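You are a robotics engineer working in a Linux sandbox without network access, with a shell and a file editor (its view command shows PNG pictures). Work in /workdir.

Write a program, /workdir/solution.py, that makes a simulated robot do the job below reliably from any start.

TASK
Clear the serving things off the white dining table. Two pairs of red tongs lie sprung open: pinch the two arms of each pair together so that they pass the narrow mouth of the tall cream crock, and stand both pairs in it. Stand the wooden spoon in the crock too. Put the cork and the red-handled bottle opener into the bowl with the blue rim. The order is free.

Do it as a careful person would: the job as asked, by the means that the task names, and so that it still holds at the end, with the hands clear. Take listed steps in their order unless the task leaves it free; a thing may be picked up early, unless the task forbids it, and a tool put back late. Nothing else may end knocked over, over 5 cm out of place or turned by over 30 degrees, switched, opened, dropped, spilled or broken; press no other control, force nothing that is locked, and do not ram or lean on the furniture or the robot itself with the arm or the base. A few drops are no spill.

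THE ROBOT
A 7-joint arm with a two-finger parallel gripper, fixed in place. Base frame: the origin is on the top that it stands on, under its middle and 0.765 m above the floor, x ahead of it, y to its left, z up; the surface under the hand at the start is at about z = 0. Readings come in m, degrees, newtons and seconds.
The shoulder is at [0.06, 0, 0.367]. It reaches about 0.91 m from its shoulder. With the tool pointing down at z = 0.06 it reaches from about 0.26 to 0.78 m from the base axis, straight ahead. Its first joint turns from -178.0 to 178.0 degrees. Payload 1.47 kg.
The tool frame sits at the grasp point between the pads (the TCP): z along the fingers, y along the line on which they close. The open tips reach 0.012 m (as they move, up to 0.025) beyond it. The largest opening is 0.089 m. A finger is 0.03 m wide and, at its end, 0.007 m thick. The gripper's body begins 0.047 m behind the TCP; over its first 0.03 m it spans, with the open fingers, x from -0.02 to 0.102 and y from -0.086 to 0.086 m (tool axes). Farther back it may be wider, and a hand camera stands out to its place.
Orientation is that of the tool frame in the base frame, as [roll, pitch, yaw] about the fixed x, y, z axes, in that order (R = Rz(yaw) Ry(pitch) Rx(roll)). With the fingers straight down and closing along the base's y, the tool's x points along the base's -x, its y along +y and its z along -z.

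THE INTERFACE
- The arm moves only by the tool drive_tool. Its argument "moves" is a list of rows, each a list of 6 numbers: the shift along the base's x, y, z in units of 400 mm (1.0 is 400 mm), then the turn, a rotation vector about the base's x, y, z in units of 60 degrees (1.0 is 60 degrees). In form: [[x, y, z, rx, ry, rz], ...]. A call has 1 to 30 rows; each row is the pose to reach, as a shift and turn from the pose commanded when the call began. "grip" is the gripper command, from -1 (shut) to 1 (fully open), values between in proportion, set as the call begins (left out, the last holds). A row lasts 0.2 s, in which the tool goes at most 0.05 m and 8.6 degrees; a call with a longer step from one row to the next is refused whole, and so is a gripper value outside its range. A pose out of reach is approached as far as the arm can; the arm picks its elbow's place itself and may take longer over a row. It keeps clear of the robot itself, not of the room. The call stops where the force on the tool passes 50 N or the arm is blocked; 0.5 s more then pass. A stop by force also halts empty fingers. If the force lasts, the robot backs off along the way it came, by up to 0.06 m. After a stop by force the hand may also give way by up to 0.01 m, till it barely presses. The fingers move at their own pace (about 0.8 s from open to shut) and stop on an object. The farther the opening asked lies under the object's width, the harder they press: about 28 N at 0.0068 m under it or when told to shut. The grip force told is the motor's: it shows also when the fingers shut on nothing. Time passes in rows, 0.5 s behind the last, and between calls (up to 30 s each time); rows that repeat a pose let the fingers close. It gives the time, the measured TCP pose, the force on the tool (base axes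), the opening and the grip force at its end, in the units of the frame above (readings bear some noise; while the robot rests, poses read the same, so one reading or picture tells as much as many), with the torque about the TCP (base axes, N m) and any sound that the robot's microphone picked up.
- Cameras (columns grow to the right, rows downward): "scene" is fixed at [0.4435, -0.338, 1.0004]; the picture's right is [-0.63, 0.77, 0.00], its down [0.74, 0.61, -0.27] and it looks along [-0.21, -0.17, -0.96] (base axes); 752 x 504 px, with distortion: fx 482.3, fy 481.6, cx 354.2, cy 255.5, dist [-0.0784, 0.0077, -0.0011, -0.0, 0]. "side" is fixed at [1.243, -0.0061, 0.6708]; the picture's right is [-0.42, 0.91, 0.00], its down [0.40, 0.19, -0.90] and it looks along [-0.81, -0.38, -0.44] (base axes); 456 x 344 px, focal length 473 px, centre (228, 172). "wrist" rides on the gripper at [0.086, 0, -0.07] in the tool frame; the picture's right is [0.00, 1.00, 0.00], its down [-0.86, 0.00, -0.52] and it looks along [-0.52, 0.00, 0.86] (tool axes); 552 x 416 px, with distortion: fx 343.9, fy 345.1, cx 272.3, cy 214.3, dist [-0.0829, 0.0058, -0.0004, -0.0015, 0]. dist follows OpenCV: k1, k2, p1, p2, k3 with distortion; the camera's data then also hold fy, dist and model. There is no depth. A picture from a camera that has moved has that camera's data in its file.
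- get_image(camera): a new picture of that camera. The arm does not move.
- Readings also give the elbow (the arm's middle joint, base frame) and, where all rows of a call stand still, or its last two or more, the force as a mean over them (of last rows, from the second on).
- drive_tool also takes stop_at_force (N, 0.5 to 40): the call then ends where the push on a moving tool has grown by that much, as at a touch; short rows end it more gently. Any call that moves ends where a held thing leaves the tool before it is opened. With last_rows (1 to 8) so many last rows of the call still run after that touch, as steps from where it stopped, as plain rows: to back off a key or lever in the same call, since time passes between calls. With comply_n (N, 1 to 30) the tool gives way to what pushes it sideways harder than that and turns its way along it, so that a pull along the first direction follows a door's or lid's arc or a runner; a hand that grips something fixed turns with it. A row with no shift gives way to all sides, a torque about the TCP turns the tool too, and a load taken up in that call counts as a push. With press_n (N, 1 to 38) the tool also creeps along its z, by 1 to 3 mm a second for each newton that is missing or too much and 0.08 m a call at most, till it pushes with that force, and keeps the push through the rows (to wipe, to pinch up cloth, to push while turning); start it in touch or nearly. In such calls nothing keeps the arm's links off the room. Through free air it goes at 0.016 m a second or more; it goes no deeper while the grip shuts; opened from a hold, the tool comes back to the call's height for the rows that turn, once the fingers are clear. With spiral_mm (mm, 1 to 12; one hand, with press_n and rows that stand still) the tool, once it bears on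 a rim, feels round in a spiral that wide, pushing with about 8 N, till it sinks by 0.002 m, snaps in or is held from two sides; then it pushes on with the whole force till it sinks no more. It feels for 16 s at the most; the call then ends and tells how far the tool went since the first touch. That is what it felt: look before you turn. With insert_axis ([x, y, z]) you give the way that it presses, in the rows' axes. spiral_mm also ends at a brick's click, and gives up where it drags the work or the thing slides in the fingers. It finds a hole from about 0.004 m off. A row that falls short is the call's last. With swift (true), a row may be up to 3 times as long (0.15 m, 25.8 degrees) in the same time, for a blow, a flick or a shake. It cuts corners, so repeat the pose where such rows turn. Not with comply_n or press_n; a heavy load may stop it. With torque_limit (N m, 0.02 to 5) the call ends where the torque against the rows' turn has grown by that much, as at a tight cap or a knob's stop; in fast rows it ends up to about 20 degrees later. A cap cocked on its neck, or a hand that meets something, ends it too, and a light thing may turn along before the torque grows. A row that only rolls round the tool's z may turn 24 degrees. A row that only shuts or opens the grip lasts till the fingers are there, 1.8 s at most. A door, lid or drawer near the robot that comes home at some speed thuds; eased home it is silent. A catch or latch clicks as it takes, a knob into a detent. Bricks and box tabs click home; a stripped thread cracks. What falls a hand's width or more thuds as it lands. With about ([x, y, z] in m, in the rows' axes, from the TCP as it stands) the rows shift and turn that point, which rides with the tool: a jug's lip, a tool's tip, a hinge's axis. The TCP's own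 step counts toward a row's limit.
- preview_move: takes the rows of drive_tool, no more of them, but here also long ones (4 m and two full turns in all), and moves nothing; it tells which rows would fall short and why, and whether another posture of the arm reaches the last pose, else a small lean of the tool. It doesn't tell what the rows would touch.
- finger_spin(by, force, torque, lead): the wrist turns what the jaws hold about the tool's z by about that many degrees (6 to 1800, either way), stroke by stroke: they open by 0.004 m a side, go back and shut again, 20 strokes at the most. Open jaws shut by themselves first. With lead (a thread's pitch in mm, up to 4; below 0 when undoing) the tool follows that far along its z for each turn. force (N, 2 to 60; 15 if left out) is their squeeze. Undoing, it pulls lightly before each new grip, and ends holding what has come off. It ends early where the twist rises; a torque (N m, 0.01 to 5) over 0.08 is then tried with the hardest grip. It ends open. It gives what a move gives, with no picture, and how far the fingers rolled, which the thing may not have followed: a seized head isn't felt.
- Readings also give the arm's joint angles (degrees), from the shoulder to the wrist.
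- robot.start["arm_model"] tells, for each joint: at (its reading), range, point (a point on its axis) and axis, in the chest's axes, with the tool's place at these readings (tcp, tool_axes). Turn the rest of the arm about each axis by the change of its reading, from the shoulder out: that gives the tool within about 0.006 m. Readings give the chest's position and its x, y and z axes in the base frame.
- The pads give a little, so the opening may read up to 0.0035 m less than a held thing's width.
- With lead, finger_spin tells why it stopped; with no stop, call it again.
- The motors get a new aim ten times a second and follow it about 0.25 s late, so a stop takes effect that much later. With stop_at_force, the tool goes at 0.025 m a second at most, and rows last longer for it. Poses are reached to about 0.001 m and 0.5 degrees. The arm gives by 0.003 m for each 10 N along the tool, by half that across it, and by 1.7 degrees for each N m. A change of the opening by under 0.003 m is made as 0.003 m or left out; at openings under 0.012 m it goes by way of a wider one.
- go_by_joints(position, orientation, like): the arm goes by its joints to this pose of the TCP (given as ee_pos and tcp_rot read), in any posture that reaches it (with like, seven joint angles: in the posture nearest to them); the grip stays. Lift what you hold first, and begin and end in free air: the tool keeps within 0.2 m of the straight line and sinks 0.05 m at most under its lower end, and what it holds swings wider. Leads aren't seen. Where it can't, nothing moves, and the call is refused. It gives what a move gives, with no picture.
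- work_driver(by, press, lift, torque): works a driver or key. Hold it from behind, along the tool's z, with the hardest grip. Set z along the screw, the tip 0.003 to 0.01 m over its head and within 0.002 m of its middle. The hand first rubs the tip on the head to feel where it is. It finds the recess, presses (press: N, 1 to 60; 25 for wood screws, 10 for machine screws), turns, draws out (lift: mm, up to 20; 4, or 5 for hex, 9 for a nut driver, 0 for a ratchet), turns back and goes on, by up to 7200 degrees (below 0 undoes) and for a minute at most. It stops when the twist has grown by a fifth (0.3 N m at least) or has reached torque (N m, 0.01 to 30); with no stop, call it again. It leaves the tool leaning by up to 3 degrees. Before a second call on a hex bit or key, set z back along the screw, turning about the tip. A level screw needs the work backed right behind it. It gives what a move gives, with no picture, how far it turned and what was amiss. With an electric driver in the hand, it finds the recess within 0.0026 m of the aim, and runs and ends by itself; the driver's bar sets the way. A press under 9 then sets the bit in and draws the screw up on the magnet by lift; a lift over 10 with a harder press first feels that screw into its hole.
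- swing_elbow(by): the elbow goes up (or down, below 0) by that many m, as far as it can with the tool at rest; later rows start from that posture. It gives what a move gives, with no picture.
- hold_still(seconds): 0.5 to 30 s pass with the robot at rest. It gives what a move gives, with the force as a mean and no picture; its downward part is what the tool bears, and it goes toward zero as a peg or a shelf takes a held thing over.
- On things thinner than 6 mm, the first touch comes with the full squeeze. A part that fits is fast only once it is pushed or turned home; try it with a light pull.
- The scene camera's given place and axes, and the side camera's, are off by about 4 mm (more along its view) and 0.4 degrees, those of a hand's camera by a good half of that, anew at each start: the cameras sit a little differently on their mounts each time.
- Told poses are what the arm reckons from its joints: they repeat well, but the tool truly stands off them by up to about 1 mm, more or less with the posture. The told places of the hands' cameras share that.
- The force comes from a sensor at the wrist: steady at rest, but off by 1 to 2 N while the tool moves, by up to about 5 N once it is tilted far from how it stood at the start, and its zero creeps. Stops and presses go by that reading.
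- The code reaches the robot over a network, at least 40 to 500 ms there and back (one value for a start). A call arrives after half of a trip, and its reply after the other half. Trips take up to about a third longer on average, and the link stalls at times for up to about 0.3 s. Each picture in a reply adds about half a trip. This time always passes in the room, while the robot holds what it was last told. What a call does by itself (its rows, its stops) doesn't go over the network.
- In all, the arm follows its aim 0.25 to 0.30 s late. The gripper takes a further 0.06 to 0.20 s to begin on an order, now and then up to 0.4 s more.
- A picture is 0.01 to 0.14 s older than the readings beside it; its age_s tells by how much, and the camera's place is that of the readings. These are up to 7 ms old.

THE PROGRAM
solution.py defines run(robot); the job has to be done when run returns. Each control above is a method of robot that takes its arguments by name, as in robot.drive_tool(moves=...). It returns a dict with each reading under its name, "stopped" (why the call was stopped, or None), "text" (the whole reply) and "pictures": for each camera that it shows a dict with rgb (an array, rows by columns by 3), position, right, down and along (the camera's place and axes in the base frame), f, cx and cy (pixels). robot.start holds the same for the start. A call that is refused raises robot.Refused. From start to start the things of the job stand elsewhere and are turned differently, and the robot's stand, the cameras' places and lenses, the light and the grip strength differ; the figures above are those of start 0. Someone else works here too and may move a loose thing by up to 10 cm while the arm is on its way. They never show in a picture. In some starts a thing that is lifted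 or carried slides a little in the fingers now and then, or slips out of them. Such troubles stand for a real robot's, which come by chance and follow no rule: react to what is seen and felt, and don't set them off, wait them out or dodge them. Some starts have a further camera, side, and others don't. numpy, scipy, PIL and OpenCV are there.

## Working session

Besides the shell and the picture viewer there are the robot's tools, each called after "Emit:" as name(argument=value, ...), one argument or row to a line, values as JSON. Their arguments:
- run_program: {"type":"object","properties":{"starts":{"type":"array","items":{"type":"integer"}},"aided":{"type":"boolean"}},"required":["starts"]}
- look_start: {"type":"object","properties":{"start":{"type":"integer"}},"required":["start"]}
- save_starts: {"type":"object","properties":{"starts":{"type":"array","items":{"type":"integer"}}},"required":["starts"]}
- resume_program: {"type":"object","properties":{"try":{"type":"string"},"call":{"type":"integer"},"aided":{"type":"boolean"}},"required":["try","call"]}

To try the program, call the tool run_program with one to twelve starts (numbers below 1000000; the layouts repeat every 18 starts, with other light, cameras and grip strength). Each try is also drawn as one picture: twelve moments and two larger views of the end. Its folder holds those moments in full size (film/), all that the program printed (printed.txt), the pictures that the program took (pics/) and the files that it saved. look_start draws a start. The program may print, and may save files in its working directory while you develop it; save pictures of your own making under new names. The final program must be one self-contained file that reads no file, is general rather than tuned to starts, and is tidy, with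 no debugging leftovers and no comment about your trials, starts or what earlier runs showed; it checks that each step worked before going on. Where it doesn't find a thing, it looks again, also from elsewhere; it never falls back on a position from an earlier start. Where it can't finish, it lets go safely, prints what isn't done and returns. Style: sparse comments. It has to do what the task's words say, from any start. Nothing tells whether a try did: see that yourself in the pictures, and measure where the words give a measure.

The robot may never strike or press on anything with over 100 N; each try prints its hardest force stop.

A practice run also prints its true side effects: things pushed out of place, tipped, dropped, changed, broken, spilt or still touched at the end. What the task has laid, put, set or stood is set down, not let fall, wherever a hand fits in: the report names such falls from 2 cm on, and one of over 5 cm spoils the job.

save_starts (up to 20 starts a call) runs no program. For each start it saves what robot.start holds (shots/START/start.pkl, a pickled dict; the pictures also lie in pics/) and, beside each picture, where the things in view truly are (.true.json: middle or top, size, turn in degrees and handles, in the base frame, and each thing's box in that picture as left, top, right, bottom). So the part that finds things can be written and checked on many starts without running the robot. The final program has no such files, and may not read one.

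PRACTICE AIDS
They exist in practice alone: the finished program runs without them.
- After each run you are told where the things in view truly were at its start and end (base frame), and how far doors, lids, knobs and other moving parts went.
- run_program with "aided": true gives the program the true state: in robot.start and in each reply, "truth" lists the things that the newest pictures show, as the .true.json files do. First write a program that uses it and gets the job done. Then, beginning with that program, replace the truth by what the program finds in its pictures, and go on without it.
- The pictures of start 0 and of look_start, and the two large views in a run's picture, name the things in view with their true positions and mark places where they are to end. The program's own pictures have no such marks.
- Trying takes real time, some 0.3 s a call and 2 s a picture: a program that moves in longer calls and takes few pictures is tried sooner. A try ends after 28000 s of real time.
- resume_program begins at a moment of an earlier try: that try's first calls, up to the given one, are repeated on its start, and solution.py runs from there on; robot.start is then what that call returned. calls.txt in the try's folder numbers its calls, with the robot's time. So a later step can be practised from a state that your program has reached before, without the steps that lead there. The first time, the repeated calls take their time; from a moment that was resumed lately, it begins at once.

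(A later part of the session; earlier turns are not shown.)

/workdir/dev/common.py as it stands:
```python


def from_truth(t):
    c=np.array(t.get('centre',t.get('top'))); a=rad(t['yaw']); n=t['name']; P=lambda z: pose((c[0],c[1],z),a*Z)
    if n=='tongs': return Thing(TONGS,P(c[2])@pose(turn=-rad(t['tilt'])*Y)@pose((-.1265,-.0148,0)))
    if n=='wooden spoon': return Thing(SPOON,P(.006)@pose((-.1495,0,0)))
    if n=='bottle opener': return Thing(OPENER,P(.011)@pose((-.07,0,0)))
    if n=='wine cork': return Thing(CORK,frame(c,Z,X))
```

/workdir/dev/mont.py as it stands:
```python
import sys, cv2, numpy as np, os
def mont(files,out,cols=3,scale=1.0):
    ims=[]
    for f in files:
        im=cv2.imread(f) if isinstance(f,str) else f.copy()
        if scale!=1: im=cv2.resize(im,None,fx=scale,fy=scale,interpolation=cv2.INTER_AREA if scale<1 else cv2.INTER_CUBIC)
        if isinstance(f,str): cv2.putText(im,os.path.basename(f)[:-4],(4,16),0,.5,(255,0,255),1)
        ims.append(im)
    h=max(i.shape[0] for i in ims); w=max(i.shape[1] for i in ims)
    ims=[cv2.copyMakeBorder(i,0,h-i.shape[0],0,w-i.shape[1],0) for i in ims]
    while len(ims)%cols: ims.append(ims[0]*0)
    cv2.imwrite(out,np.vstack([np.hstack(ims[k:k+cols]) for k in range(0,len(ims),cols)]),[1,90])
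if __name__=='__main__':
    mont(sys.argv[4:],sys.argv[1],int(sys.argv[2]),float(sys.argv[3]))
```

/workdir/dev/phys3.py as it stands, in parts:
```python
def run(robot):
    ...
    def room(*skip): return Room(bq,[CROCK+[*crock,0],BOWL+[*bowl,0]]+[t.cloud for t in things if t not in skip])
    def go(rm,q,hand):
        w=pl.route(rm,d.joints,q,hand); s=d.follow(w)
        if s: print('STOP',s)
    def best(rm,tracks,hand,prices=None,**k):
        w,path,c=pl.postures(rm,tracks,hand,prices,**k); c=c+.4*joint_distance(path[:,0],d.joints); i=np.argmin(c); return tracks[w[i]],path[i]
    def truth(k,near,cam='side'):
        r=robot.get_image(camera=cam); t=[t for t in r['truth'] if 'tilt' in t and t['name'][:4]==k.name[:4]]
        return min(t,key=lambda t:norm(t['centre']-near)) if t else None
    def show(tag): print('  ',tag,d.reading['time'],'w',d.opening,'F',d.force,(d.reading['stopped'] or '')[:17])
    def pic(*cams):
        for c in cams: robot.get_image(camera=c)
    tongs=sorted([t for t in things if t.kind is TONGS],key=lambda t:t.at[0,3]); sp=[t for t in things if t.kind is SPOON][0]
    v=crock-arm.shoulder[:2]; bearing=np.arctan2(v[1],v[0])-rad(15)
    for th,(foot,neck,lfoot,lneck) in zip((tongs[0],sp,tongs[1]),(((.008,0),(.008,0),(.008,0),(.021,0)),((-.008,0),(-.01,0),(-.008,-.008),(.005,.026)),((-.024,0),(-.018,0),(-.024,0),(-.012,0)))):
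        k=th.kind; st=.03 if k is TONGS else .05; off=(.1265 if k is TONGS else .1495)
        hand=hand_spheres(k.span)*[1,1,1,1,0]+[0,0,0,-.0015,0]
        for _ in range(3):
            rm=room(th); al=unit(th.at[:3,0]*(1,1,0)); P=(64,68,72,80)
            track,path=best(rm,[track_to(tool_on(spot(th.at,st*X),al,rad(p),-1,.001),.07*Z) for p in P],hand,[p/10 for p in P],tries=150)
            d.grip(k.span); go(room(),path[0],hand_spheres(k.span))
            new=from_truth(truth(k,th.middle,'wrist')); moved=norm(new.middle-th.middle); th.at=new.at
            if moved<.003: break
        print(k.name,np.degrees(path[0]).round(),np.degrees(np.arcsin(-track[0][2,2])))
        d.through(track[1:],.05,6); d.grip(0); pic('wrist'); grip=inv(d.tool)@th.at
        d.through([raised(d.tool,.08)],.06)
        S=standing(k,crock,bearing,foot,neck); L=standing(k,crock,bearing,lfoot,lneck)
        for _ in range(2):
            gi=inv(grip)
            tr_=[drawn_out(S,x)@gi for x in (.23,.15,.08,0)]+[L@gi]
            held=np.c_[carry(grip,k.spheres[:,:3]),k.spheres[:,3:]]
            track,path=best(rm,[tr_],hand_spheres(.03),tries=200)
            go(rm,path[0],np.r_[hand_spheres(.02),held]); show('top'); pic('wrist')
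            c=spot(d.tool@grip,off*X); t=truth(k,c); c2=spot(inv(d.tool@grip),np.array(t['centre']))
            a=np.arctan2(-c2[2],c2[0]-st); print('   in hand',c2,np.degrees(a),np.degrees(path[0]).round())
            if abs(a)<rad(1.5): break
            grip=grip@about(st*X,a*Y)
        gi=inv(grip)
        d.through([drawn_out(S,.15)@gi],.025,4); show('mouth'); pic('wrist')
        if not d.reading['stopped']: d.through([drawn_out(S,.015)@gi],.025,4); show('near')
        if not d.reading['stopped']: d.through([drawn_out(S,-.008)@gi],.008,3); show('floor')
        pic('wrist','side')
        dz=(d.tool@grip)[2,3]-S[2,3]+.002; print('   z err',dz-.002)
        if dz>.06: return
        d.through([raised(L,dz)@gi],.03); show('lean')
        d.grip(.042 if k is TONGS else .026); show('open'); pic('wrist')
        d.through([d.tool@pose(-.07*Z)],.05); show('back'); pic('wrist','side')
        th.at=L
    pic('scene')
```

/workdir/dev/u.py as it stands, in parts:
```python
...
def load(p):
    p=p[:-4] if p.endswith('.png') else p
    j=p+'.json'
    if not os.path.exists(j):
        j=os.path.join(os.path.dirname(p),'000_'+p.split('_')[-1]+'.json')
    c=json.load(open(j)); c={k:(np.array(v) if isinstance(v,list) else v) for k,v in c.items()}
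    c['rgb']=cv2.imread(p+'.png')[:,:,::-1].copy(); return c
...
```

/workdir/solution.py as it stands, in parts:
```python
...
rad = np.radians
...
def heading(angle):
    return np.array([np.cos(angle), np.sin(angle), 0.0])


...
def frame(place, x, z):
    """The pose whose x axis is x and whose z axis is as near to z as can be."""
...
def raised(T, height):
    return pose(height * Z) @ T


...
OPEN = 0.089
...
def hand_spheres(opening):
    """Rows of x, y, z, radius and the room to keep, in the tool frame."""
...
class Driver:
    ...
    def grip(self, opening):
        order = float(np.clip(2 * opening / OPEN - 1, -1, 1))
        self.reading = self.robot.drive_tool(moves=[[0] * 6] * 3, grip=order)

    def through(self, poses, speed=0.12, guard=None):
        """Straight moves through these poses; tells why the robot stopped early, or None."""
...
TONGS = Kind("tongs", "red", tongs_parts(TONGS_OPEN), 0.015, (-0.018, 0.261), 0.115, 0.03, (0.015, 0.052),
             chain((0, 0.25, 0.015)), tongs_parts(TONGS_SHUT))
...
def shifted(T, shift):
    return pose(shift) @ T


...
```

View /workdir/v/a.jpg

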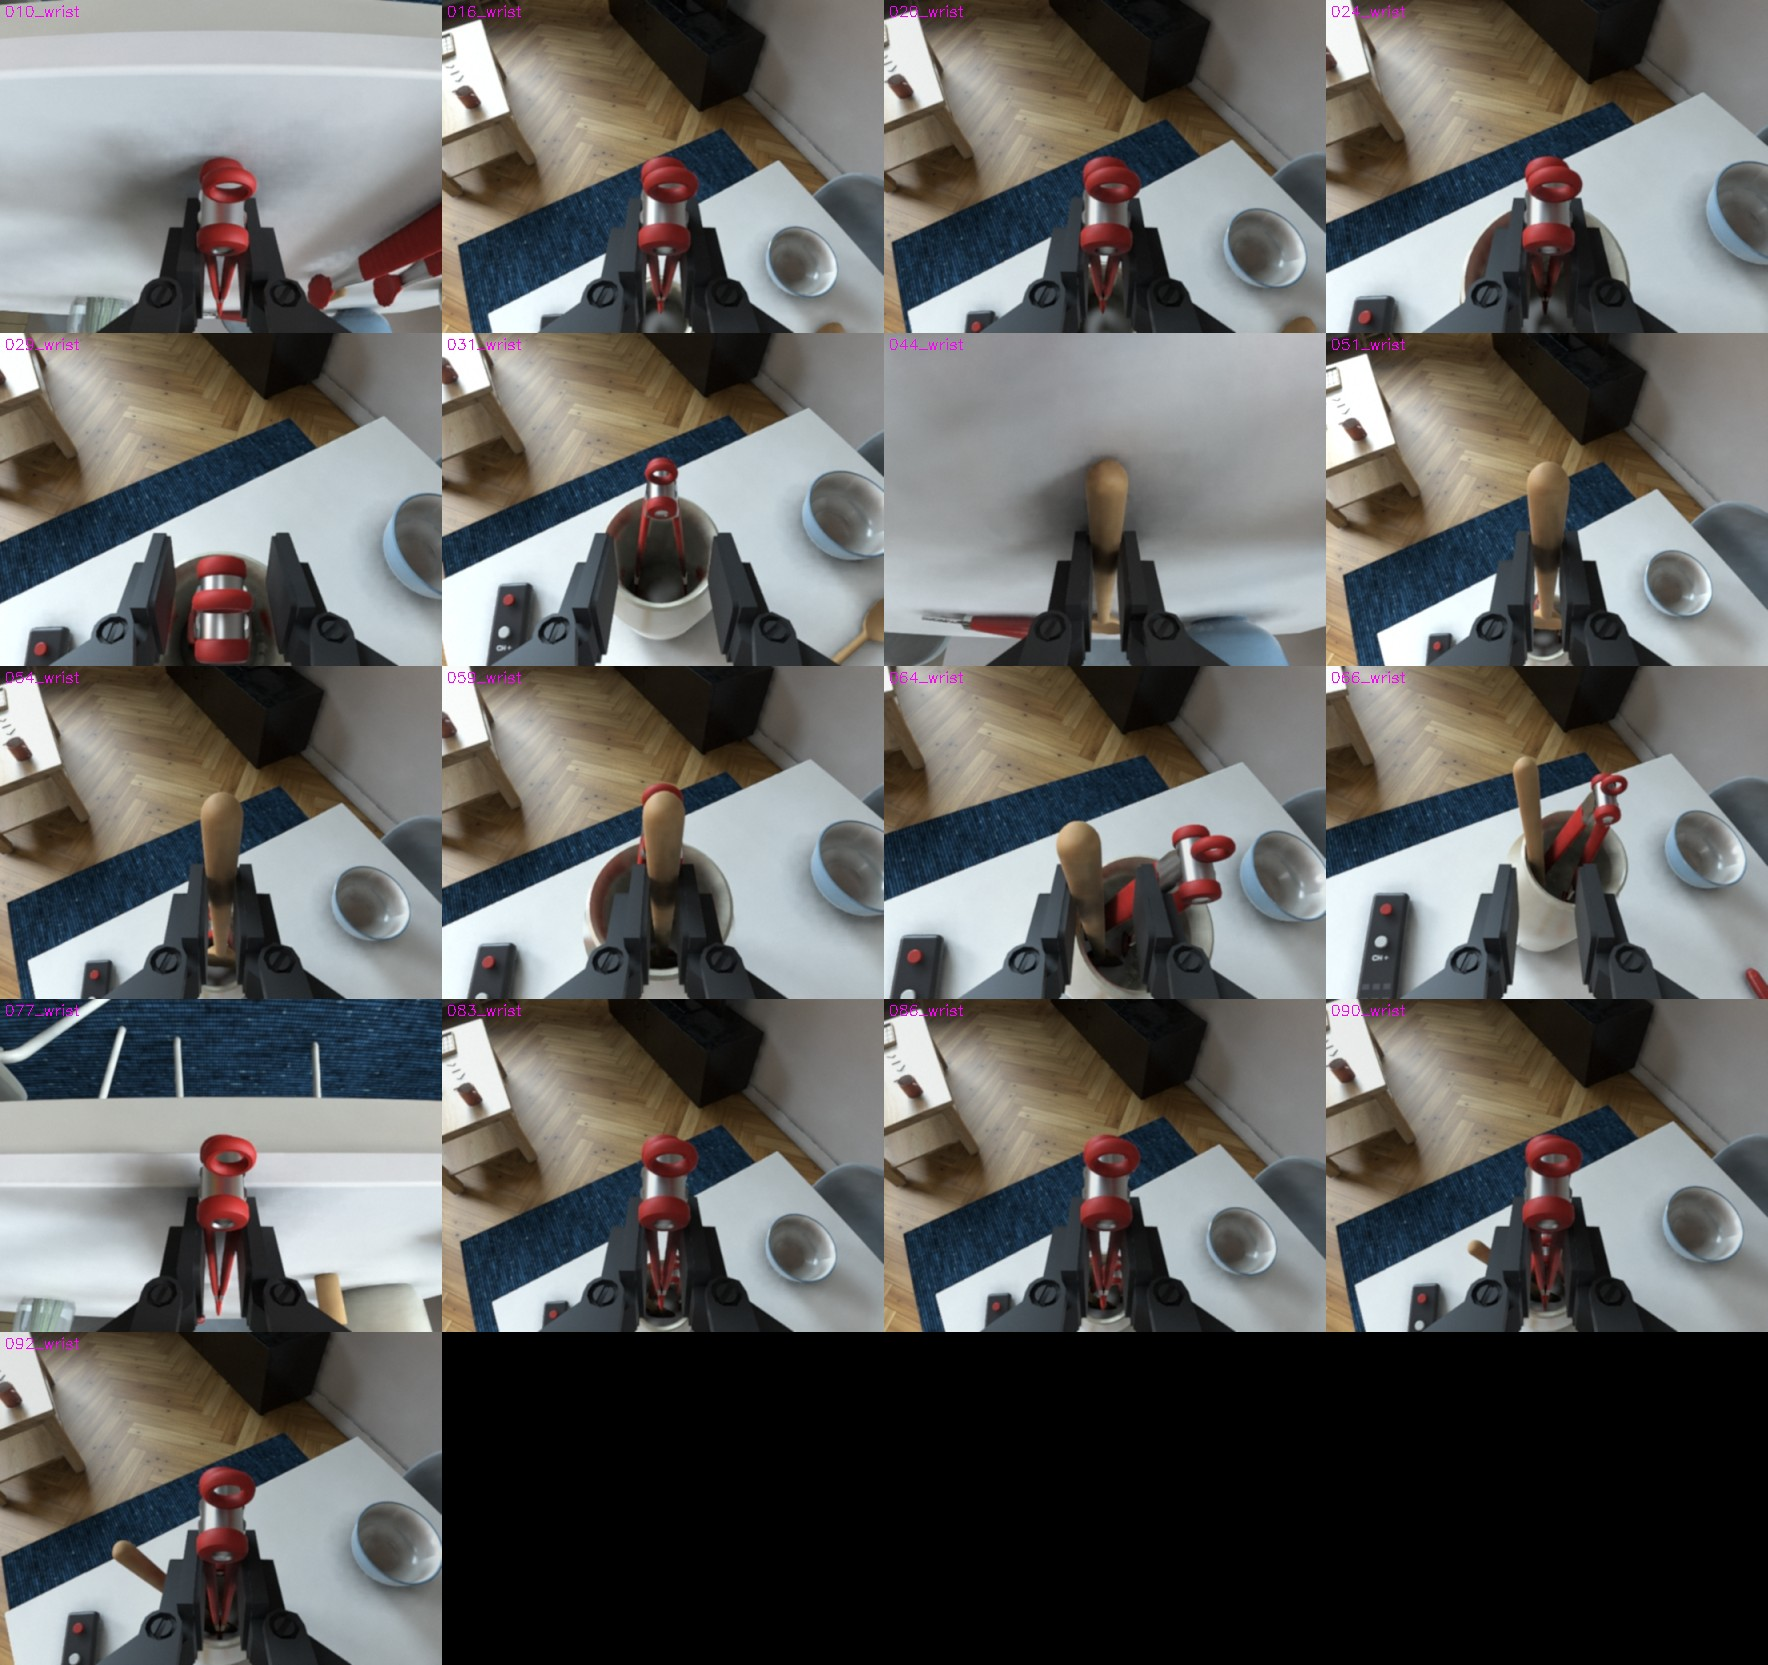

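```bash
cd /workdir && python3 - <<'EOF'
s=open('dev/phys3.py').read()
s=s.replace("zip((tongs[0],sp,tongs[1]),(((.008,0),(.008,0),(.008,0),(.021,0)),((-.008,0),(-.01,0),(-.008,-.008),(.005,.026)),((-.024,0),(-.018,0),(-.024,0),(-.012,0))))",
 "zip((sp,tongs[0],tongs[1]),(((-.008,-.02),(0,0),(-.010,-.029),(.010,.026)),((.02,-.006),(.017,-.005),(.018,-.004),(.022,-.005)),((-.024,.008),(-.018,.004),(-.024,.004),(-.012,0))))")
s=s.replace("d.grip(.042 if k is TONGS else .026); show('open'); pic('wrist')","d.grip(.036 if k is TONGS else .026); show('open')")
s=s.replace("show('mouth'); pic('wrist')","show('mouth')").replace("pic('wrist','side')\n        dz","pic('wrist')\n        dz")
s=s.replace("""        th.at=L
""","""        th.at=L
        R=frame((0,0,0),np.cos(rad(50))*Z+np.sin(rad(50))*heading(bearing),heading(bearing)*np.cos(rad(50))-Z*np.sin(rad(50)))
        T=shifted(R,np.r_[crock,.45]-R[:3,:3]@[.086,0,-.07])
        try:
            track,path=best(room(),[[T]],hand_spheres(OPEN),tries=200); go(room(),path[0],hand_spheres(.04)); d.grip(OPEN); pic('wrist')
        except ValueError: print('no look')
""")
s=s.replace("def show(tag): print(","def show(tag):\n        if tag in('near','floor','lean','open') or d.reading['stopped']: print(")
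open('dev/phys3.py','w').write(s)
EOF
cat src/10* src/20* src/25* src/35* dev/common.py dev/phys3.py > solution.py
```

```text
(no output)
```

Emit:
run_program(
  starts=[13,4],
  aided=true,
)

```text
start 13: the program ran to its end; ended at 89 s after 46 calls; force stops 0; side effects: counter tongs is still touched; counter tongs/arm is still touched; picture: runs/008_start13/film.png
truly, at the start (base frame, m): wine cork middle [0.399, -0.542, 0.022], turned 76.0 degrees; breakfast bowl middle [0.184, -0.778, 0.033], turned 135.0 degrees; bottle opener middle [0.028, -0.566, 0.012], turned 135.0 degrees; wooden spoon middle [0.184, -0.58, 0.008], turned -135.0 degrees; crock top [0.437, -0.648, 0.005], turned -53.0 degrees; tongs middle [0.41, -0.346, 0.013], turned -135.0 degrees; tongs middle [0.283, -0.304, 0.015], turned -135.0 degrees; television remote middle [0.587, -0.488, 0.009], turned -160.0 degrees; remote channel button middle [0.594, -0.507, 0.022], slid to -0.0 (shut 0.0, open 0.002)
truly, at the end (base frame, m): wine cork middle [0.399, -0.542, 0.022], turned 76.0 degrees; breakfast bowl middle [0.184, -0.778, 0.033], turned 135.0 degrees; bottle opener middle [0.028, -0.566, 0.012], turned 135.0 degrees; wooden spoon middle [0.455, -0.648, 0.15], turned -174.0 degrees; crock top [0.437, -0.648, 0.005], turned -52.0 degrees; tongs middle [0.41, -0.346, 0.013], turned -135.0 degrees; tongs middle [0.437, -0.666, 0.223], turned 11.0 degrees; utensil crock middle [0.437, -0.648, 0.101], turned -52.0 degrees; remote power button middle [0.607, -0.544, 0.022], slid to -0.0 (shut 0.0, open 0.002); remote channel button middle [0.594, -0.507, 0.022], slid to -0.0 (shut 0.0, open 0.002); television remote middle [0.587, -0.488, 0.009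], turned -160.0 degrees
truly, parts that move: remote channel button slides from 0 (shut) to 2 (open) mm: -0 at the start, -0 to -0 on the way, -0 at the end; remote power button slides from 0 (shut) to 2 (open) mm: -0 at the start, -0 to -0 on the way, -0 at the end
wooden spoon [-47.  34. -17. 116. -35.  28. -75.] 64.00000000000003
   in hand [ 0.153 -0.001 -0.003] 1.4473073887710193 [-32.  24. -30.  90. -42.  15.  54.]
   near 37.9 w 0.0122 F [-0.3  0.  -0.3] 
   floor 40.6 w 0.0122 F [-0.2  0.   0.4] stopped in row 9:
   z err 0.007232642995331162
   lean 43.7 w 0.0122 F [0.4 0.2 1.6] 
   open 45.6 w 0.0263 F [-0.5  0.  -0.1] 
tongs [-27.  15.  -0. 143. -42.  39. -36.] 64.00000000000003
   in hand [ 0.126 -0.001 -0.003] 1.5236138425083077 [-18.  31. -50.  98.  -1.  -1.  26.]
   in hand [ 0.128 -0.002 -0.   ] 0.26898674297191966 [-18.  30. -49.  97.   0.   1.  24.]
   near 88.2 w 0.0151 F [-1.2 -1.   0.4] stopped in row 16
   z err 0.0842705846869049

start 4: the program ran to its end; ended at 121 s after 70 calls; force stops 0; side effects: tongs is still touched; tongs/arm is still touched; picture: runs/008_start4/film.png
truly, at the start (base frame, m): wine cork middle [0.424, -0.455, 0.022], turned -82.0 degrees; breakfast bowl middle [0.184, -0.778, 0.033], turned 135.0 degrees; bottle opener middle [0.028, -0.566, 0.012], turned 135.0 degrees; wooden spoon middle [0.184, -0.58, 0.008], turned -135.0 degrees; crock top [0.419, -0.61, 0.005], turned -6.0 degrees; tongs middle [0.41, -0.346, 0.013], turned -135.0 degrees; tongs middle [0.283, -0.304, 0.015], turned -135.0 degrees; tied bouquet middle [-0.007, -0.332, 0.214], turned 135.0 degrees; glass vase middle [-0.007, -0.332, 0.118], turned 135.0 degrees
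truly, at the end (base frame, m): wine cork middle [0.424, -0.455, 0.022], turned -82.0 degrees; breakfast bowl middle [0.184, -0.778, 0.033], turned 135.0 degrees; bottle opener middle [0.028, -0.566, 0.012], turned 135.0 degrees; wooden spoon middle [0.436, -0.594, 0.151], turned -176.0 degrees; tongs middle [0.416, -0.593, 0.244], turned 31.0 degrees; tongs middle [0.405, -0.624, 0.14], turned 115.0 degrees; utensil crock middle [0.419, -0.61, 0.101], turned -6.0 degrees; remote channel button middle [0.594, -0.507, 0.022], slid to -0.0 (shut 0.0, open 0.002); remote power button middle [0.607, -0.544, 0.022], slid to -0.0 (shut 0.0, open 0.002); television remote middle [0.587, -0.488, 0.009], turned -160.0 degrees
truly, parts that move: remote channel button slides from 0 (shut) to 2 (open) mm: -0 at the start, -0 to -0 on the way, -0 at the end; remote power button slides from 0 (shut) to 2 (open) mm: -0 at the start, -0 to -0 on the way, -0 at the end
wooden spoon [-61.  33.  -3. 115. -47.  32. -67.] 64.00000000000003
   in hand [ 0.15   0.    -0.001] 0.5026953648278224 [-55.  14.  -0.  98. -68.  21.  71.]
   near 33.7 w 0.0123 F [ 0.5  1.5 -0.1] 
   floor 37.1 w 0.0123 F [0.9 1.5 0.6] stopped in row 13
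   z err 0.00015933868916478966
   lean 39.6 w 0.0123 F [1.5 2.  2.5] 
   open 41.3 w 0.0264 F [0.7 1.4 0.1] 
tongs [-35.  15.   7. 142. -44.  40. -34.] 64.00000000000003
   in hand [ 0.127 -0.002 -0.001] 0.6947523911505442 [ -5.  26. -61. 108.  -2.  -4.  26.]
   near 80.2 w 0.0153 F [ 0.6  1.3 -0.7] 
   floor 83.3 w 0.0153 F [0.6 1.6 1. ] stopped in row 12
   z err 0.0020698956810618063
   lean 84.9 w 0.0153 F [ 0.5  1.6 -1. ] 
   open 86.6 w 0.0363 F [1.1 1.7 0.1] 
tongs [-14.  32. -10. 115. -26.  46. -48.] 64.00000000000003
   in hand [ 0.125 -0.001 -0.003] 1.5291352542305536 [  6.  23. -70. 115.   1.  -4.  26.]
   in hand [ 0.126 -0.001  0.   ] -0.24989984123157535 [  6.  22. -70. 114.   1.  -2.  25.]
   near 120.9 w 0.0153 F [ 0.7  1.6 -0.8] stopped in row 11
   z err 0.10424473593037842
```

```bash
cd /workdir && python3 - <<'EOF'
import sys,glob; sys.path.insert(0,'dev')
from mont import mont
w=sorted(glob.glob('runs/008_start4/pics/*wrist.png')); w2=sorted(glob.glob('runs/008_start13/pics/*wrist.png'))
print(len(w),len(w2))
mont([w[5],w[6],w[11],w[12],w[-1],w2[5],w2[6],w2[-1]],'v/a.jpg',4,.85)
EOF
```

```text
18 12
```

View /workdir/v/a.jpg

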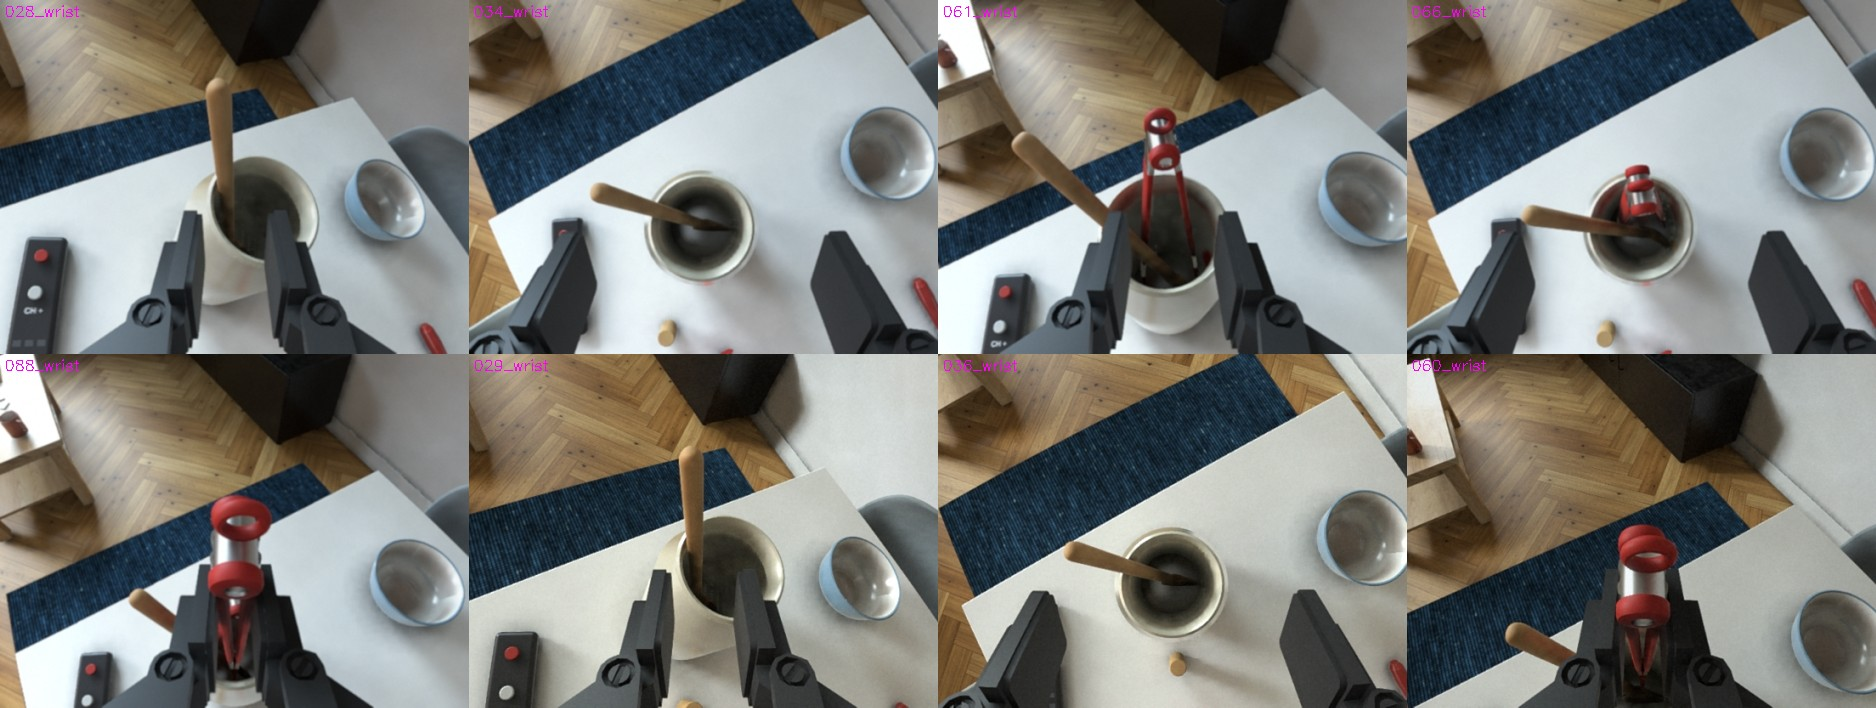

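```bash
cd /workdir && python3 - <<'EOF'
import sys,glob,cv2,numpy as np; sys.path.insert(0,'dev')
from mont import mont
def z(f,x0,y0,x1,y1,s=4,g=.55):
    im=cv2.imread(f)[y0:y1,x0:x1]; im=(255*(im/255.)**g).astype(np.uint8); return cv2.resize(im,None,fx=s,fy=s,interpolation=cv2.INTER_CUBIC)
mont([z('runs/008_start13/pics/036_wrist.png',205,200,345,340),z('runs/008_start13/pics/060_wrist.png',205,276,345,416),z('runs/008_start4/pics/034_wrist.png',205,200,345,340),z('runs/008_start4/pics/066_wrist.png',205,200,345,340),z('runs/008_start4/pics/088_wrist.png',205,276,345,416),z('runs/007_start4/pics/092_wrist.png',205,276,345,416)],'v/a.jpg',3)
EOF
tail -n 5 runs/008_start4/calls.txt | cut -c1-400
```

```text
66 113.5 s get_image
67 113.8 s get_image
68 118.0 s drive_tool
69 120.9 s drive_tool
70 121.0 s get_image
```

View /workdir/v/a.jpg

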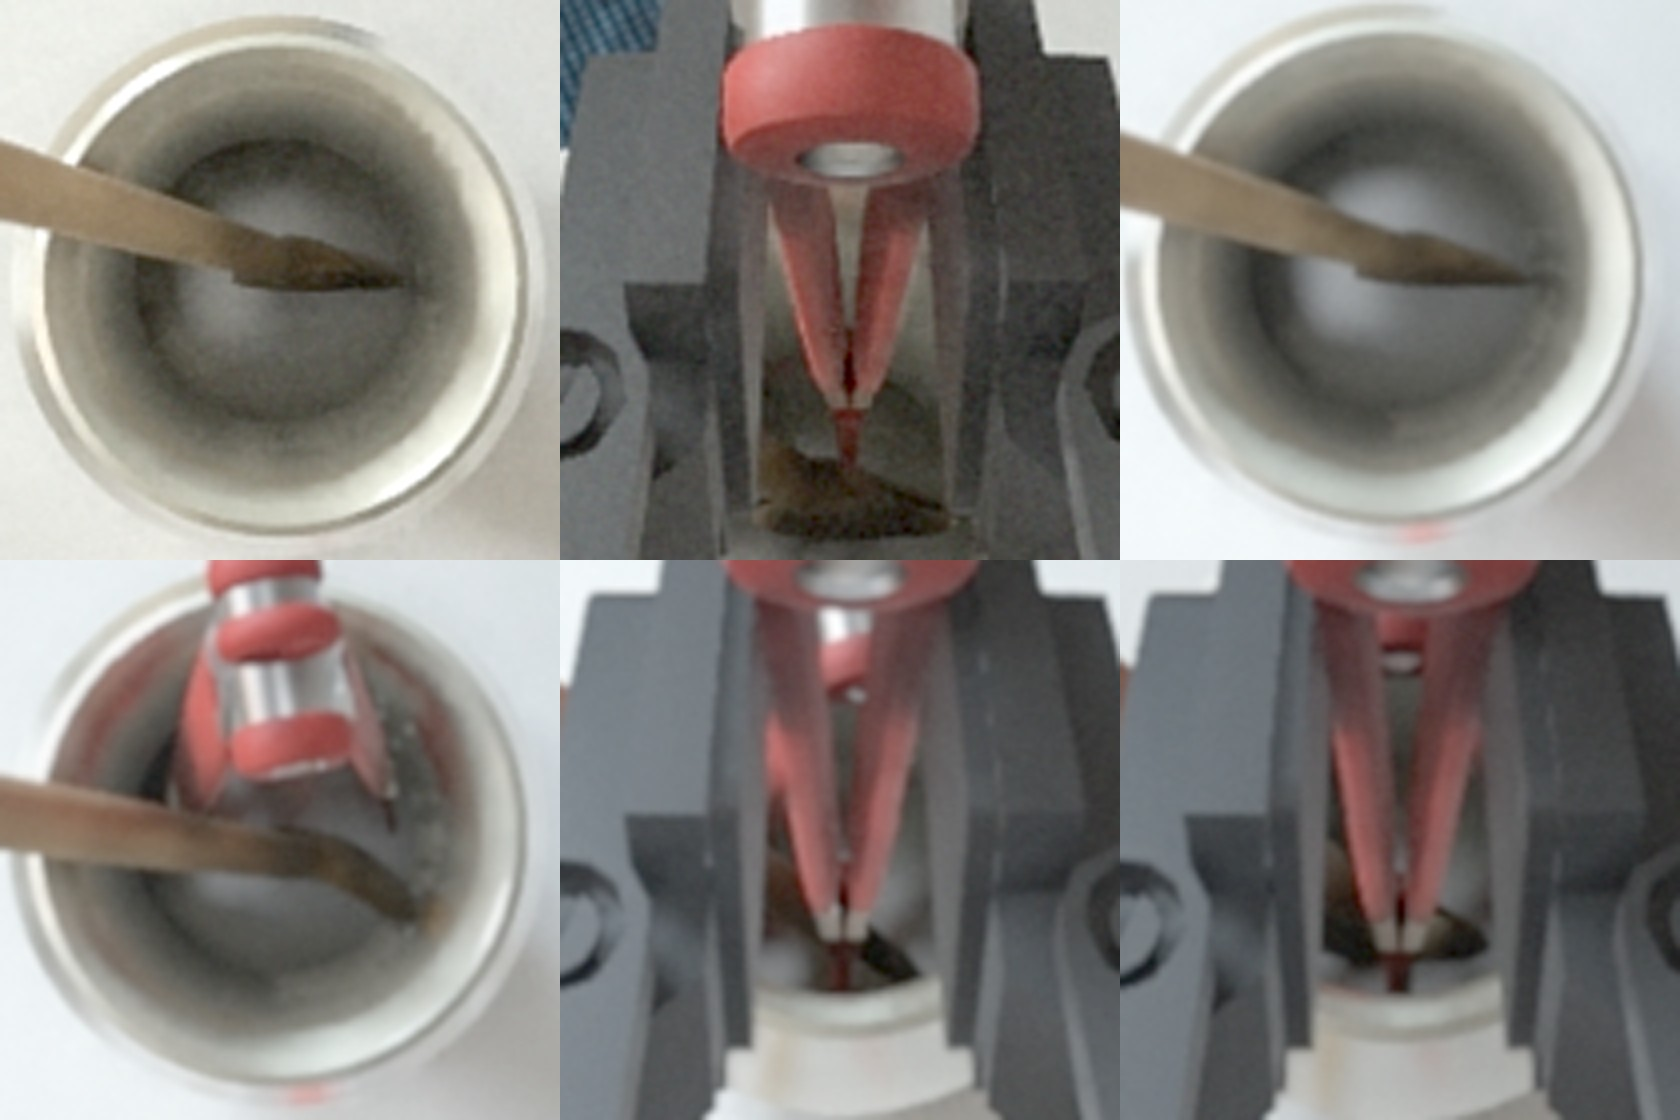

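```bash
cd /workdir && python3 - <<'EOF'
import re
s=open('dev/phys3.py').read()
a=s.index("zip((sp,"); b=s.index(":\n",a)
s=s[:a]+"zip((sp,tongs[0],tongs[1]),(((.008,0),(.002,0),(.008,0),(.017,.021)),((-.026,-.004),(-.013,-.003),(-.02,-.003),(.018,-.006)),((-.026,0),(-.015,0),(-.024,0),(-.006,0))))"+s[b:]
s=s.replace("@gi],.025,4); show('near')","@gi],.025,5); show('near')").replace("d.through([raised(L,dz)@gi],.03)","d.through([raised(L,dz+.001)@gi],.03)")
open('dev/phys3.py','w').write(s)
EOF
cat src/10* src/20* src/25* src/35* dev/common.py dev/phys3.py > solution.py
```

```text
(no output)
```

Emit:
run_program(
  starts=[13,4],
  aided=true,
)

```text
start 13: the program ran to its end; ended at 162 s after 86 calls; force stops 0; side effects: none; picture: runs/009_start13/film.png
truly, at the start (base frame, m): wine cork middle [0.399, -0.542, 0.022], turned 76.0 degrees; breakfast bowl middle [0.184, -0.778, 0.033], turned 135.0 degrees; bottle opener middle [0.028, -0.566, 0.012], turned 135.0 degrees; wooden spoon middle [0.184, -0.58, 0.008], turned -135.0 degrees; crock top [0.437, -0.648, 0.005], turned -53.0 degrees; tongs middle [0.41, -0.346, 0.013], turned -135.0 degrees; tongs middle [0.283, -0.304, 0.015], turned -135.0 degrees; television remote middle [0.587, -0.488, 0.009], turned -160.0 degrees; remote channel button middle [0.594, -0.507, 0.022], slid to -0.0 (shut 0.0, open 0.002)
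truly, at the end (base frame, m): wine cork middle [0.399, -0.542, 0.022], turned 76.0 degrees; breakfast bowl middle [0.184, -0.778, 0.033], turned 135.0 degrees; bottle opener middle [0.028, -0.566, 0.012], turned 135.0 degrees; wooden spoon middle [0.119, -0.623, 0.008], turned -135.0 degrees; tongs middle [0.421, -0.628, 0.141], turned -35.0 degrees; tongs middle [0.422, -0.65, 0.14], turned 98.0 degrees; utensil crock middle [0.437, -0.648, 0.101], turned -53.0 degrees; remote power button middle [0.607, -0.544, 0.022], slid to -0.0 (shut 0.0, open 0.002); remote channel button middle [0.594, -0.507, 0.022], slid to -0.0 (shut 0.0, open 0.002); television remote middle [0.587, -0.488, 0.009], turned -160.0 degrees
truly, parts that move: remote channel button slides from 0 (shut) to 2 (open) mm: -0 at the start, -0 to -0 on the way, -0 at the end; remote power button slides from 0 (shut) to 2 (open) mm: -0 at the start, -0 to -0 on the way, -0 at the end
wooden spoon [-47.  34. -17. 116. -35.  28. -75.] 64.00000000000003
   in hand [0.522 0.3   0.115] -13.67889344922143 [ -6.  28. -60. 104.  -0.  -2.  27.]
   in hand [0.523 0.298 0.116] -13.735416822472605 [ -4.  39. -65. 109.  11. -23.  26.]
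   near 40.8 w 0.0 F [-0.2  0.3 -0.1] 
   floor 44.8 w 0.0 F [-0.2  0.2 -0.2] 
   z err -0.0073581371744610435
   lean 47.7 w 0.0 F [-0.1  0.2 -0.2] 
   open 49.7 w 0.0259 F [-0.3  0.1 -0.1] 
tongs [-16.  15. -11. 143. -38.  37. -38.] 64.00000000000003
   in hand [ 0.127 -0.003 -0.009] 5.196783123474981 [-19.  27. -47.  96.  -2.   6.  24.]
   in hand [ 0.128 -0.002 -0.   ] 0.2887553921399393 [-21.  27. -45.  92.   4.  15.  18.]
   near 96.7 w 0.0155 F [-0.2 -0.4 -1.2] 
   floor 99.8 w 0.0151 F [-0.3 -0.6  0.7] stopped in row 11
   z err 0.003150158095756972
   lean 102.8 w 0.0155 F [-0.3 -0.3 -1.2] 
   open 104.8 w 0.0356 F [-0.2 -0.4  0. ] 
tongs [-24.  32.   0. 114. -33.  49. -44.] 64.00000000000003
   in hand [ 0.127 -0.003 -0.003] 1.663367165560318 [-13.  28. -53. 101.  -0.  -0.  25.]
   in hand [ 0.126 -0.003 -0.001] 0.6294175897408288 [-14.  27. -51. 100.   0.   3.  24.]
   near 146.1 w 0.0151 F [-0.4 -0.3 -0.9] 
   floor 149.2 w 0.0151 F [-0.4 -0.7  0.2] stopped in row 12
   z err 0.0018983419403864055
   lean 151.4 w 0.0151 F [-0.4 -0.1 -1.4] 
   open 153.3 w 0.036 F [-0.5 -0.1  0.1]

start 4: the program ran to its end; ended at 146 s after 80 calls; force stops 0; side effects: none; picture: runs/009_start4/film.png
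truly, at the start (base frame, m): wine cork middle [0.424, -0.455, 0.022], turned -82.0 degrees; breakfast bowl middle [0.184, -0.778, 0.033], turned 135.0 degrees; bottle opener middle [0.028, -0.566, 0.012], turned 135.0 degrees; wooden spoon middle [0.184, -0.58, 0.008], turned -135.0 degrees; crock top [0.419, -0.61, 0.005], turned -6.0 degrees; tongs middle [0.41, -0.346, 0.013], turned -135.0 degrees; tongs middle [0.283, -0.304, 0.015], turned -135.0 degrees; tied bouquet middle [-0.007, -0.332, 0.214], turned 135.0 degrees; glass vase middle [-0.007, -0.332, 0.118], turned 135.0 degrees
truly, at the end (base frame, m): wine cork middle [0.424, -0.455, 0.022], turned -82.0 degrees; breakfast bowl middle [0.184, -0.778, 0.033], turned 135.0 degrees; bottle opener middle [0.028, -0.566, 0.012], turned 135.0 degrees; wooden spoon middle [0.439, -0.625, 0.151], turned -143.0 degrees; tongs middle [0.404, -0.594, 0.14], turned 7.0 degrees; tongs middle [0.402, -0.613, 0.141], turned 93.0 degrees; utensil crock middle [0.419, -0.61, 0.101], turned -5.0 degrees; remote channel button middle [0.594, -0.507, 0.022], slid to -0.0 (shut 0.0, open 0.002); remote power button middle [0.607, -0.544, 0.022], slid to -0.0 (shut 0.0, open 0.002); television remote middle [0.587, -0.488, 0.009], turned -160.0 degrees
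truly, parts that move: remote channel button slides from 0 (shut) to 2 (open) mm: -0 at the start, -0 to -0 on the way, -0 at the end; remote power button slides from 0 (shut) to 2 (open) mm: -0 at the start, -0 to -0 on the way, -0 at the end
wooden spoon [-61.  33.  -3. 115. -47.  32. -67.] 64.00000000000003
   in hand [0.15  0.001 0.001] -0.610685815776136 [-72.   9.  13. 105. -87.  14.  91.]
   near 35.4 w 0.0123 F [0.7 2.4 0.4] 
   floor 38.6 w 0.0123 F [1.1 1.6 1.3] stopped in row 13
   z err 0.00031638686431928464
   lean 41.0 w 0.0123 F [ 0.8  1.4 -0.3] 
   open 42.7 w 0.0264 F [0.6 1.6 0.1] 
tongs [-35.  15.   7. 142. -44.  40. -34.] 64.00000000000003
   in hand [ 0.127 -0.002 -0.001] 0.7805106678319134 [-61.  13.   0. 101. -61.  14.  67.]
   near 82.1 w 0.0153 F [ 0.7  1.4 -1.1] 
   floor 85.0 w 0.0153 F [0.4 1.6 1.2] stopped in row 11
   z err 0.002512827397542494
   lean 87.5 w 0.0153 F [ 0.5  1.4 -1.1] 
   open 89.2 w 0.0363 F [-0.1  1.3  0.8] 
tongs [-31.  32.   8. 114. -38.  51. -41.] 64.00000000000003
   in hand [ 0.127 -0.002 -0.002] 1.3118586779665833 [-67.  11.   7. 104. -77.  14.  83.]
   near 130.2 w 0.0153 F [ 0.8  1.4 -0.7] 
   floor 133.3 w 0.0153 F [1.1 1.7 0.5] stopped in row 12
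   z err 0.0018149862851788434
   lean 134.9 w 0.0153 F [ 0.   2.5 -0.9] 
   open 136.6 w 0.036 F [0.8 1.5 0.1]
```

```bash
cd /workdir && python3 - <<'EOF'
import sys,glob; sys.path.insert(0,'dev')
from mont import mont
w=sorted(glob.glob('runs/009_start4/pics/*wrist.png')); w2=sorted(glob.glob('runs/009_start13/pics/*wrist.png'))
print(len(w),len(w2))
mont([w[6],w[12],w[-2],w[-1],w2[1],w2[2],w2[-2],w2[-1]],'v/a.jpg',4,.85)
EOF
head -n 14 runs/009_start13/calls.txt | tr '\n' ';'; ls runs/009_start13/pics | head -n 20 | tr '\n' ' '
```

```text
19 22
1 2.3 s drive_tool;2 4.8 s go_by_joints;3 7.4 s go_by_joints;4 9.9 s go_by_joints;5 10.3 s get_image;6 14.4 s drive_tool;7 16.5 s drive_tool;8 16.8 s get_image;9 19.5 s drive_tool;10 21.8 s go_by_joints;11 24.2 s go_by_joints;12 25.4 s go_by_joints;13 25.8 s get_image;14 26.3 s get_image;000_scene.json 000_scene.png 000_side.json 000_side.png 000_wrist.json 000_wrist.png 006_wrist.json 006_wrist.png 010_wrist.json 010_wrist.png 017_wrist.json 017_wrist.png 018_side.json 018_side.png 020_wrist.json 020_wrist.png 021_side.json 021_side.png 027_wrist.json 027_wrist.png 
```

View /workdir/v/a.jpg

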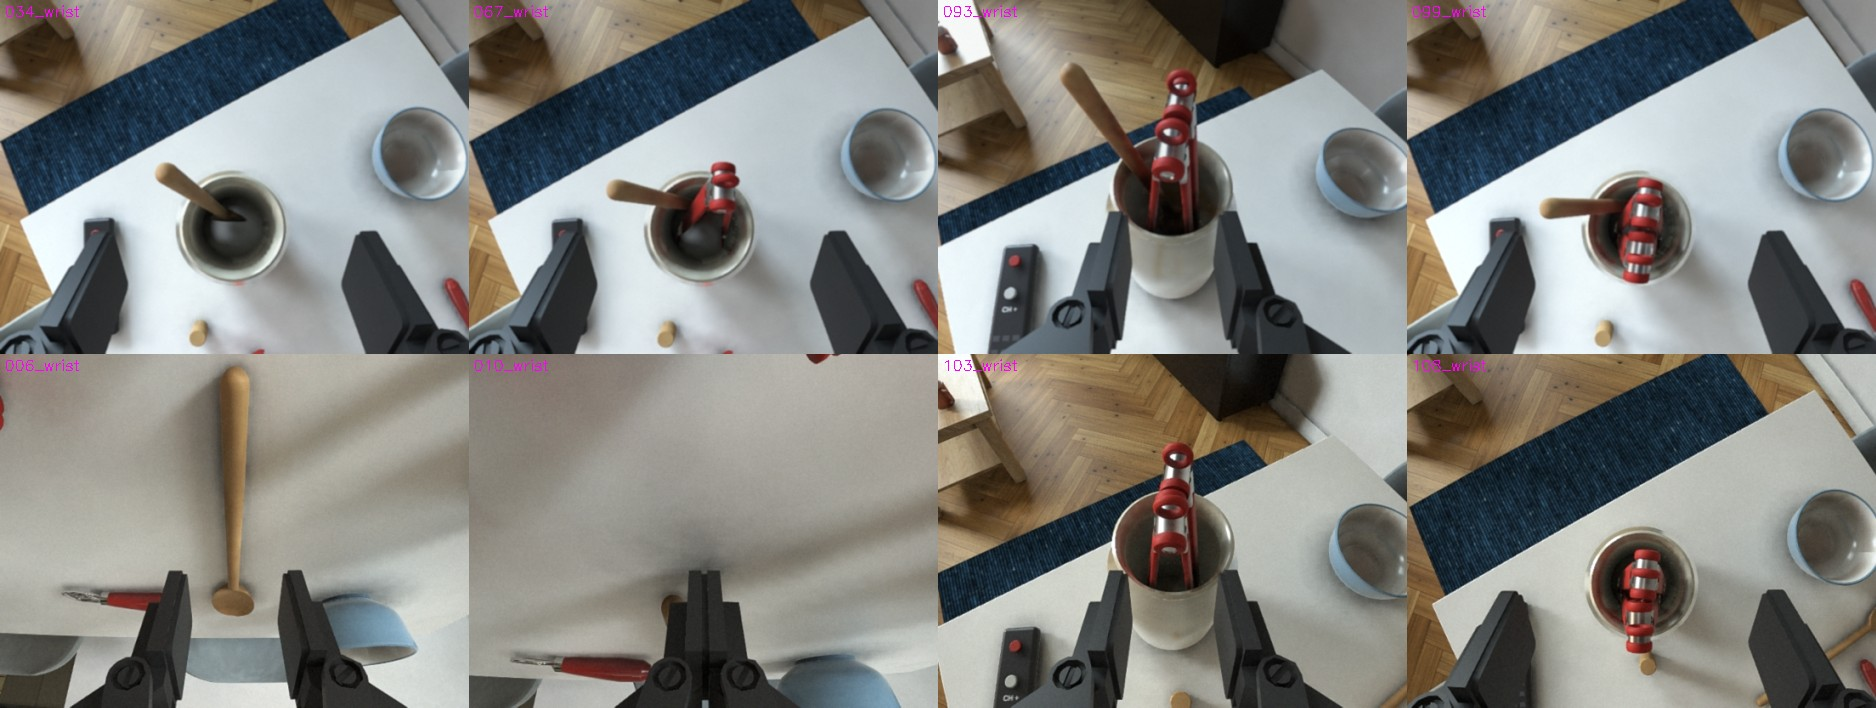

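```bash
cd /workdir && python3 - <<'EOF'
import sys,glob,cv2,numpy as np,pickle; sys.path.insert(0,'dev')
from mont import mont
S=[0,1,2,3,5,6,7,8,10,11,12,14,15,16,17,4]
mont([f'shots/{s}/pics/000_scene.png' for s in S],'v/a.jpg',4,.62)
st=pickle.load(open('shots/0/start.pkl','rb')); print(st.keys()); print({k:(v if k!='rgb' else v.shape) for k,v in st['pictures']['wrist'].items()})
for s in S:
    p=pickle.load(open(f'shots/{s}/start.pkl','rb'))['pictures']; print(s,p['scene']['rgb'].shape,round(p['scene']['f']),np.round(p['scene']['position'],2),p['wrist']['rgb'].shape,round(p['wrist']['f']),'dist' in p['wrist'],'dist' in p['scene'],p['wrist'].get('model'))
EOF
```

```text
dict_keys(['stopped', 'text', 'time', 'ee_pos', 'tcp_rot', 'force', 'ft_torque', 'grip_width', 'finger_force', 'joint angles', 'elbow', 'chest position', 'chest axes', 'pictures', 'arm_model'])
{'position': array([ 0.1634, -0.3499,  0.3724]), 'right': array([4.e-04, 1.e+00, 8.e-04]), 'down': array([ 8.572e-01, -7.000e-04,  5.150e-01]), 'along': array([ 5.150e-01,  5.000e-04, -8.572e-01]), 'f': 343.9, 'cx': 272.3, 'cy': 214.3, 'fy': 345.1, 'dist': array([-0.0829,  0.0058, -0.0004, -0.0015,  0.    ]), 'model': 'radial', 'age_s': 0.033, 'rgb': (416, 552, 3)}
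0 (504, 752, 3) 482 [ 0.44 -0.34  1.  ] (416, 552, 3) 344 True True radial
1 (504, 752, 3) 532 [ 0.53 -0.49  0.99] (416, 552, 3) 344 True True radial
2 (504, 752, 3) 516 [ 0.2  -0.54  1.03] (416, 552, 3) 344 True True radial
3 (504, 752, 3) 492 [ 0.56 -0.23  1.04] (416, 552, 3) 344 True True radial
5 (504, 752, 3) 543 [ 0.29 -0.45  1.04] (416, 552, 3) 344 True True radial
6 (504, 752, 3) 585 [ 0.41 -0.53  1.05] (416, 552, 3) 344 True True radial
7 (504, 752, 3) 568 [ 0.34 -0.44  1.03] (416, 552, 3) 344 True True radial
8 (504, 752, 3) 476 [ 0.32 -0.66  1.02] (416, 552, 3) 344 True True radial
10 (504, 752, 3) 460 [ 0.26 -0.65  1.  ] (416, 552, 3) 344 True True radial
11 (504, 752, 3) 654 [ 0.45 -0.7   1.35] (416, 552, 3) 344 True True radial
12 (504, 752, 3) 460 [ 0.29 -0.69  1.  ] (416, 552, 3) 344 True True radial
14 (504, 752, 3) 476 [ 0.28 -0.47  1.03] (416, 552, 3) 344 True True radial
15 (504, 752, 3) 435 [ 0.29 -0.45  1.03] (416, 552, 3) 344 True True radial
16 (504, 752, 3) 468 [ 0.24 -0.75  0.98] (416, 552, 3) 344 True True radial
17 (504, 752, 3) 477 [ 0.51 -0.56  1.03] (416, 552, 3) 344 True True radial
4 (504, 752, 3) 483 [ 0.32 -0.47  1.03] (416, 552, 3) 344 True True radial
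```

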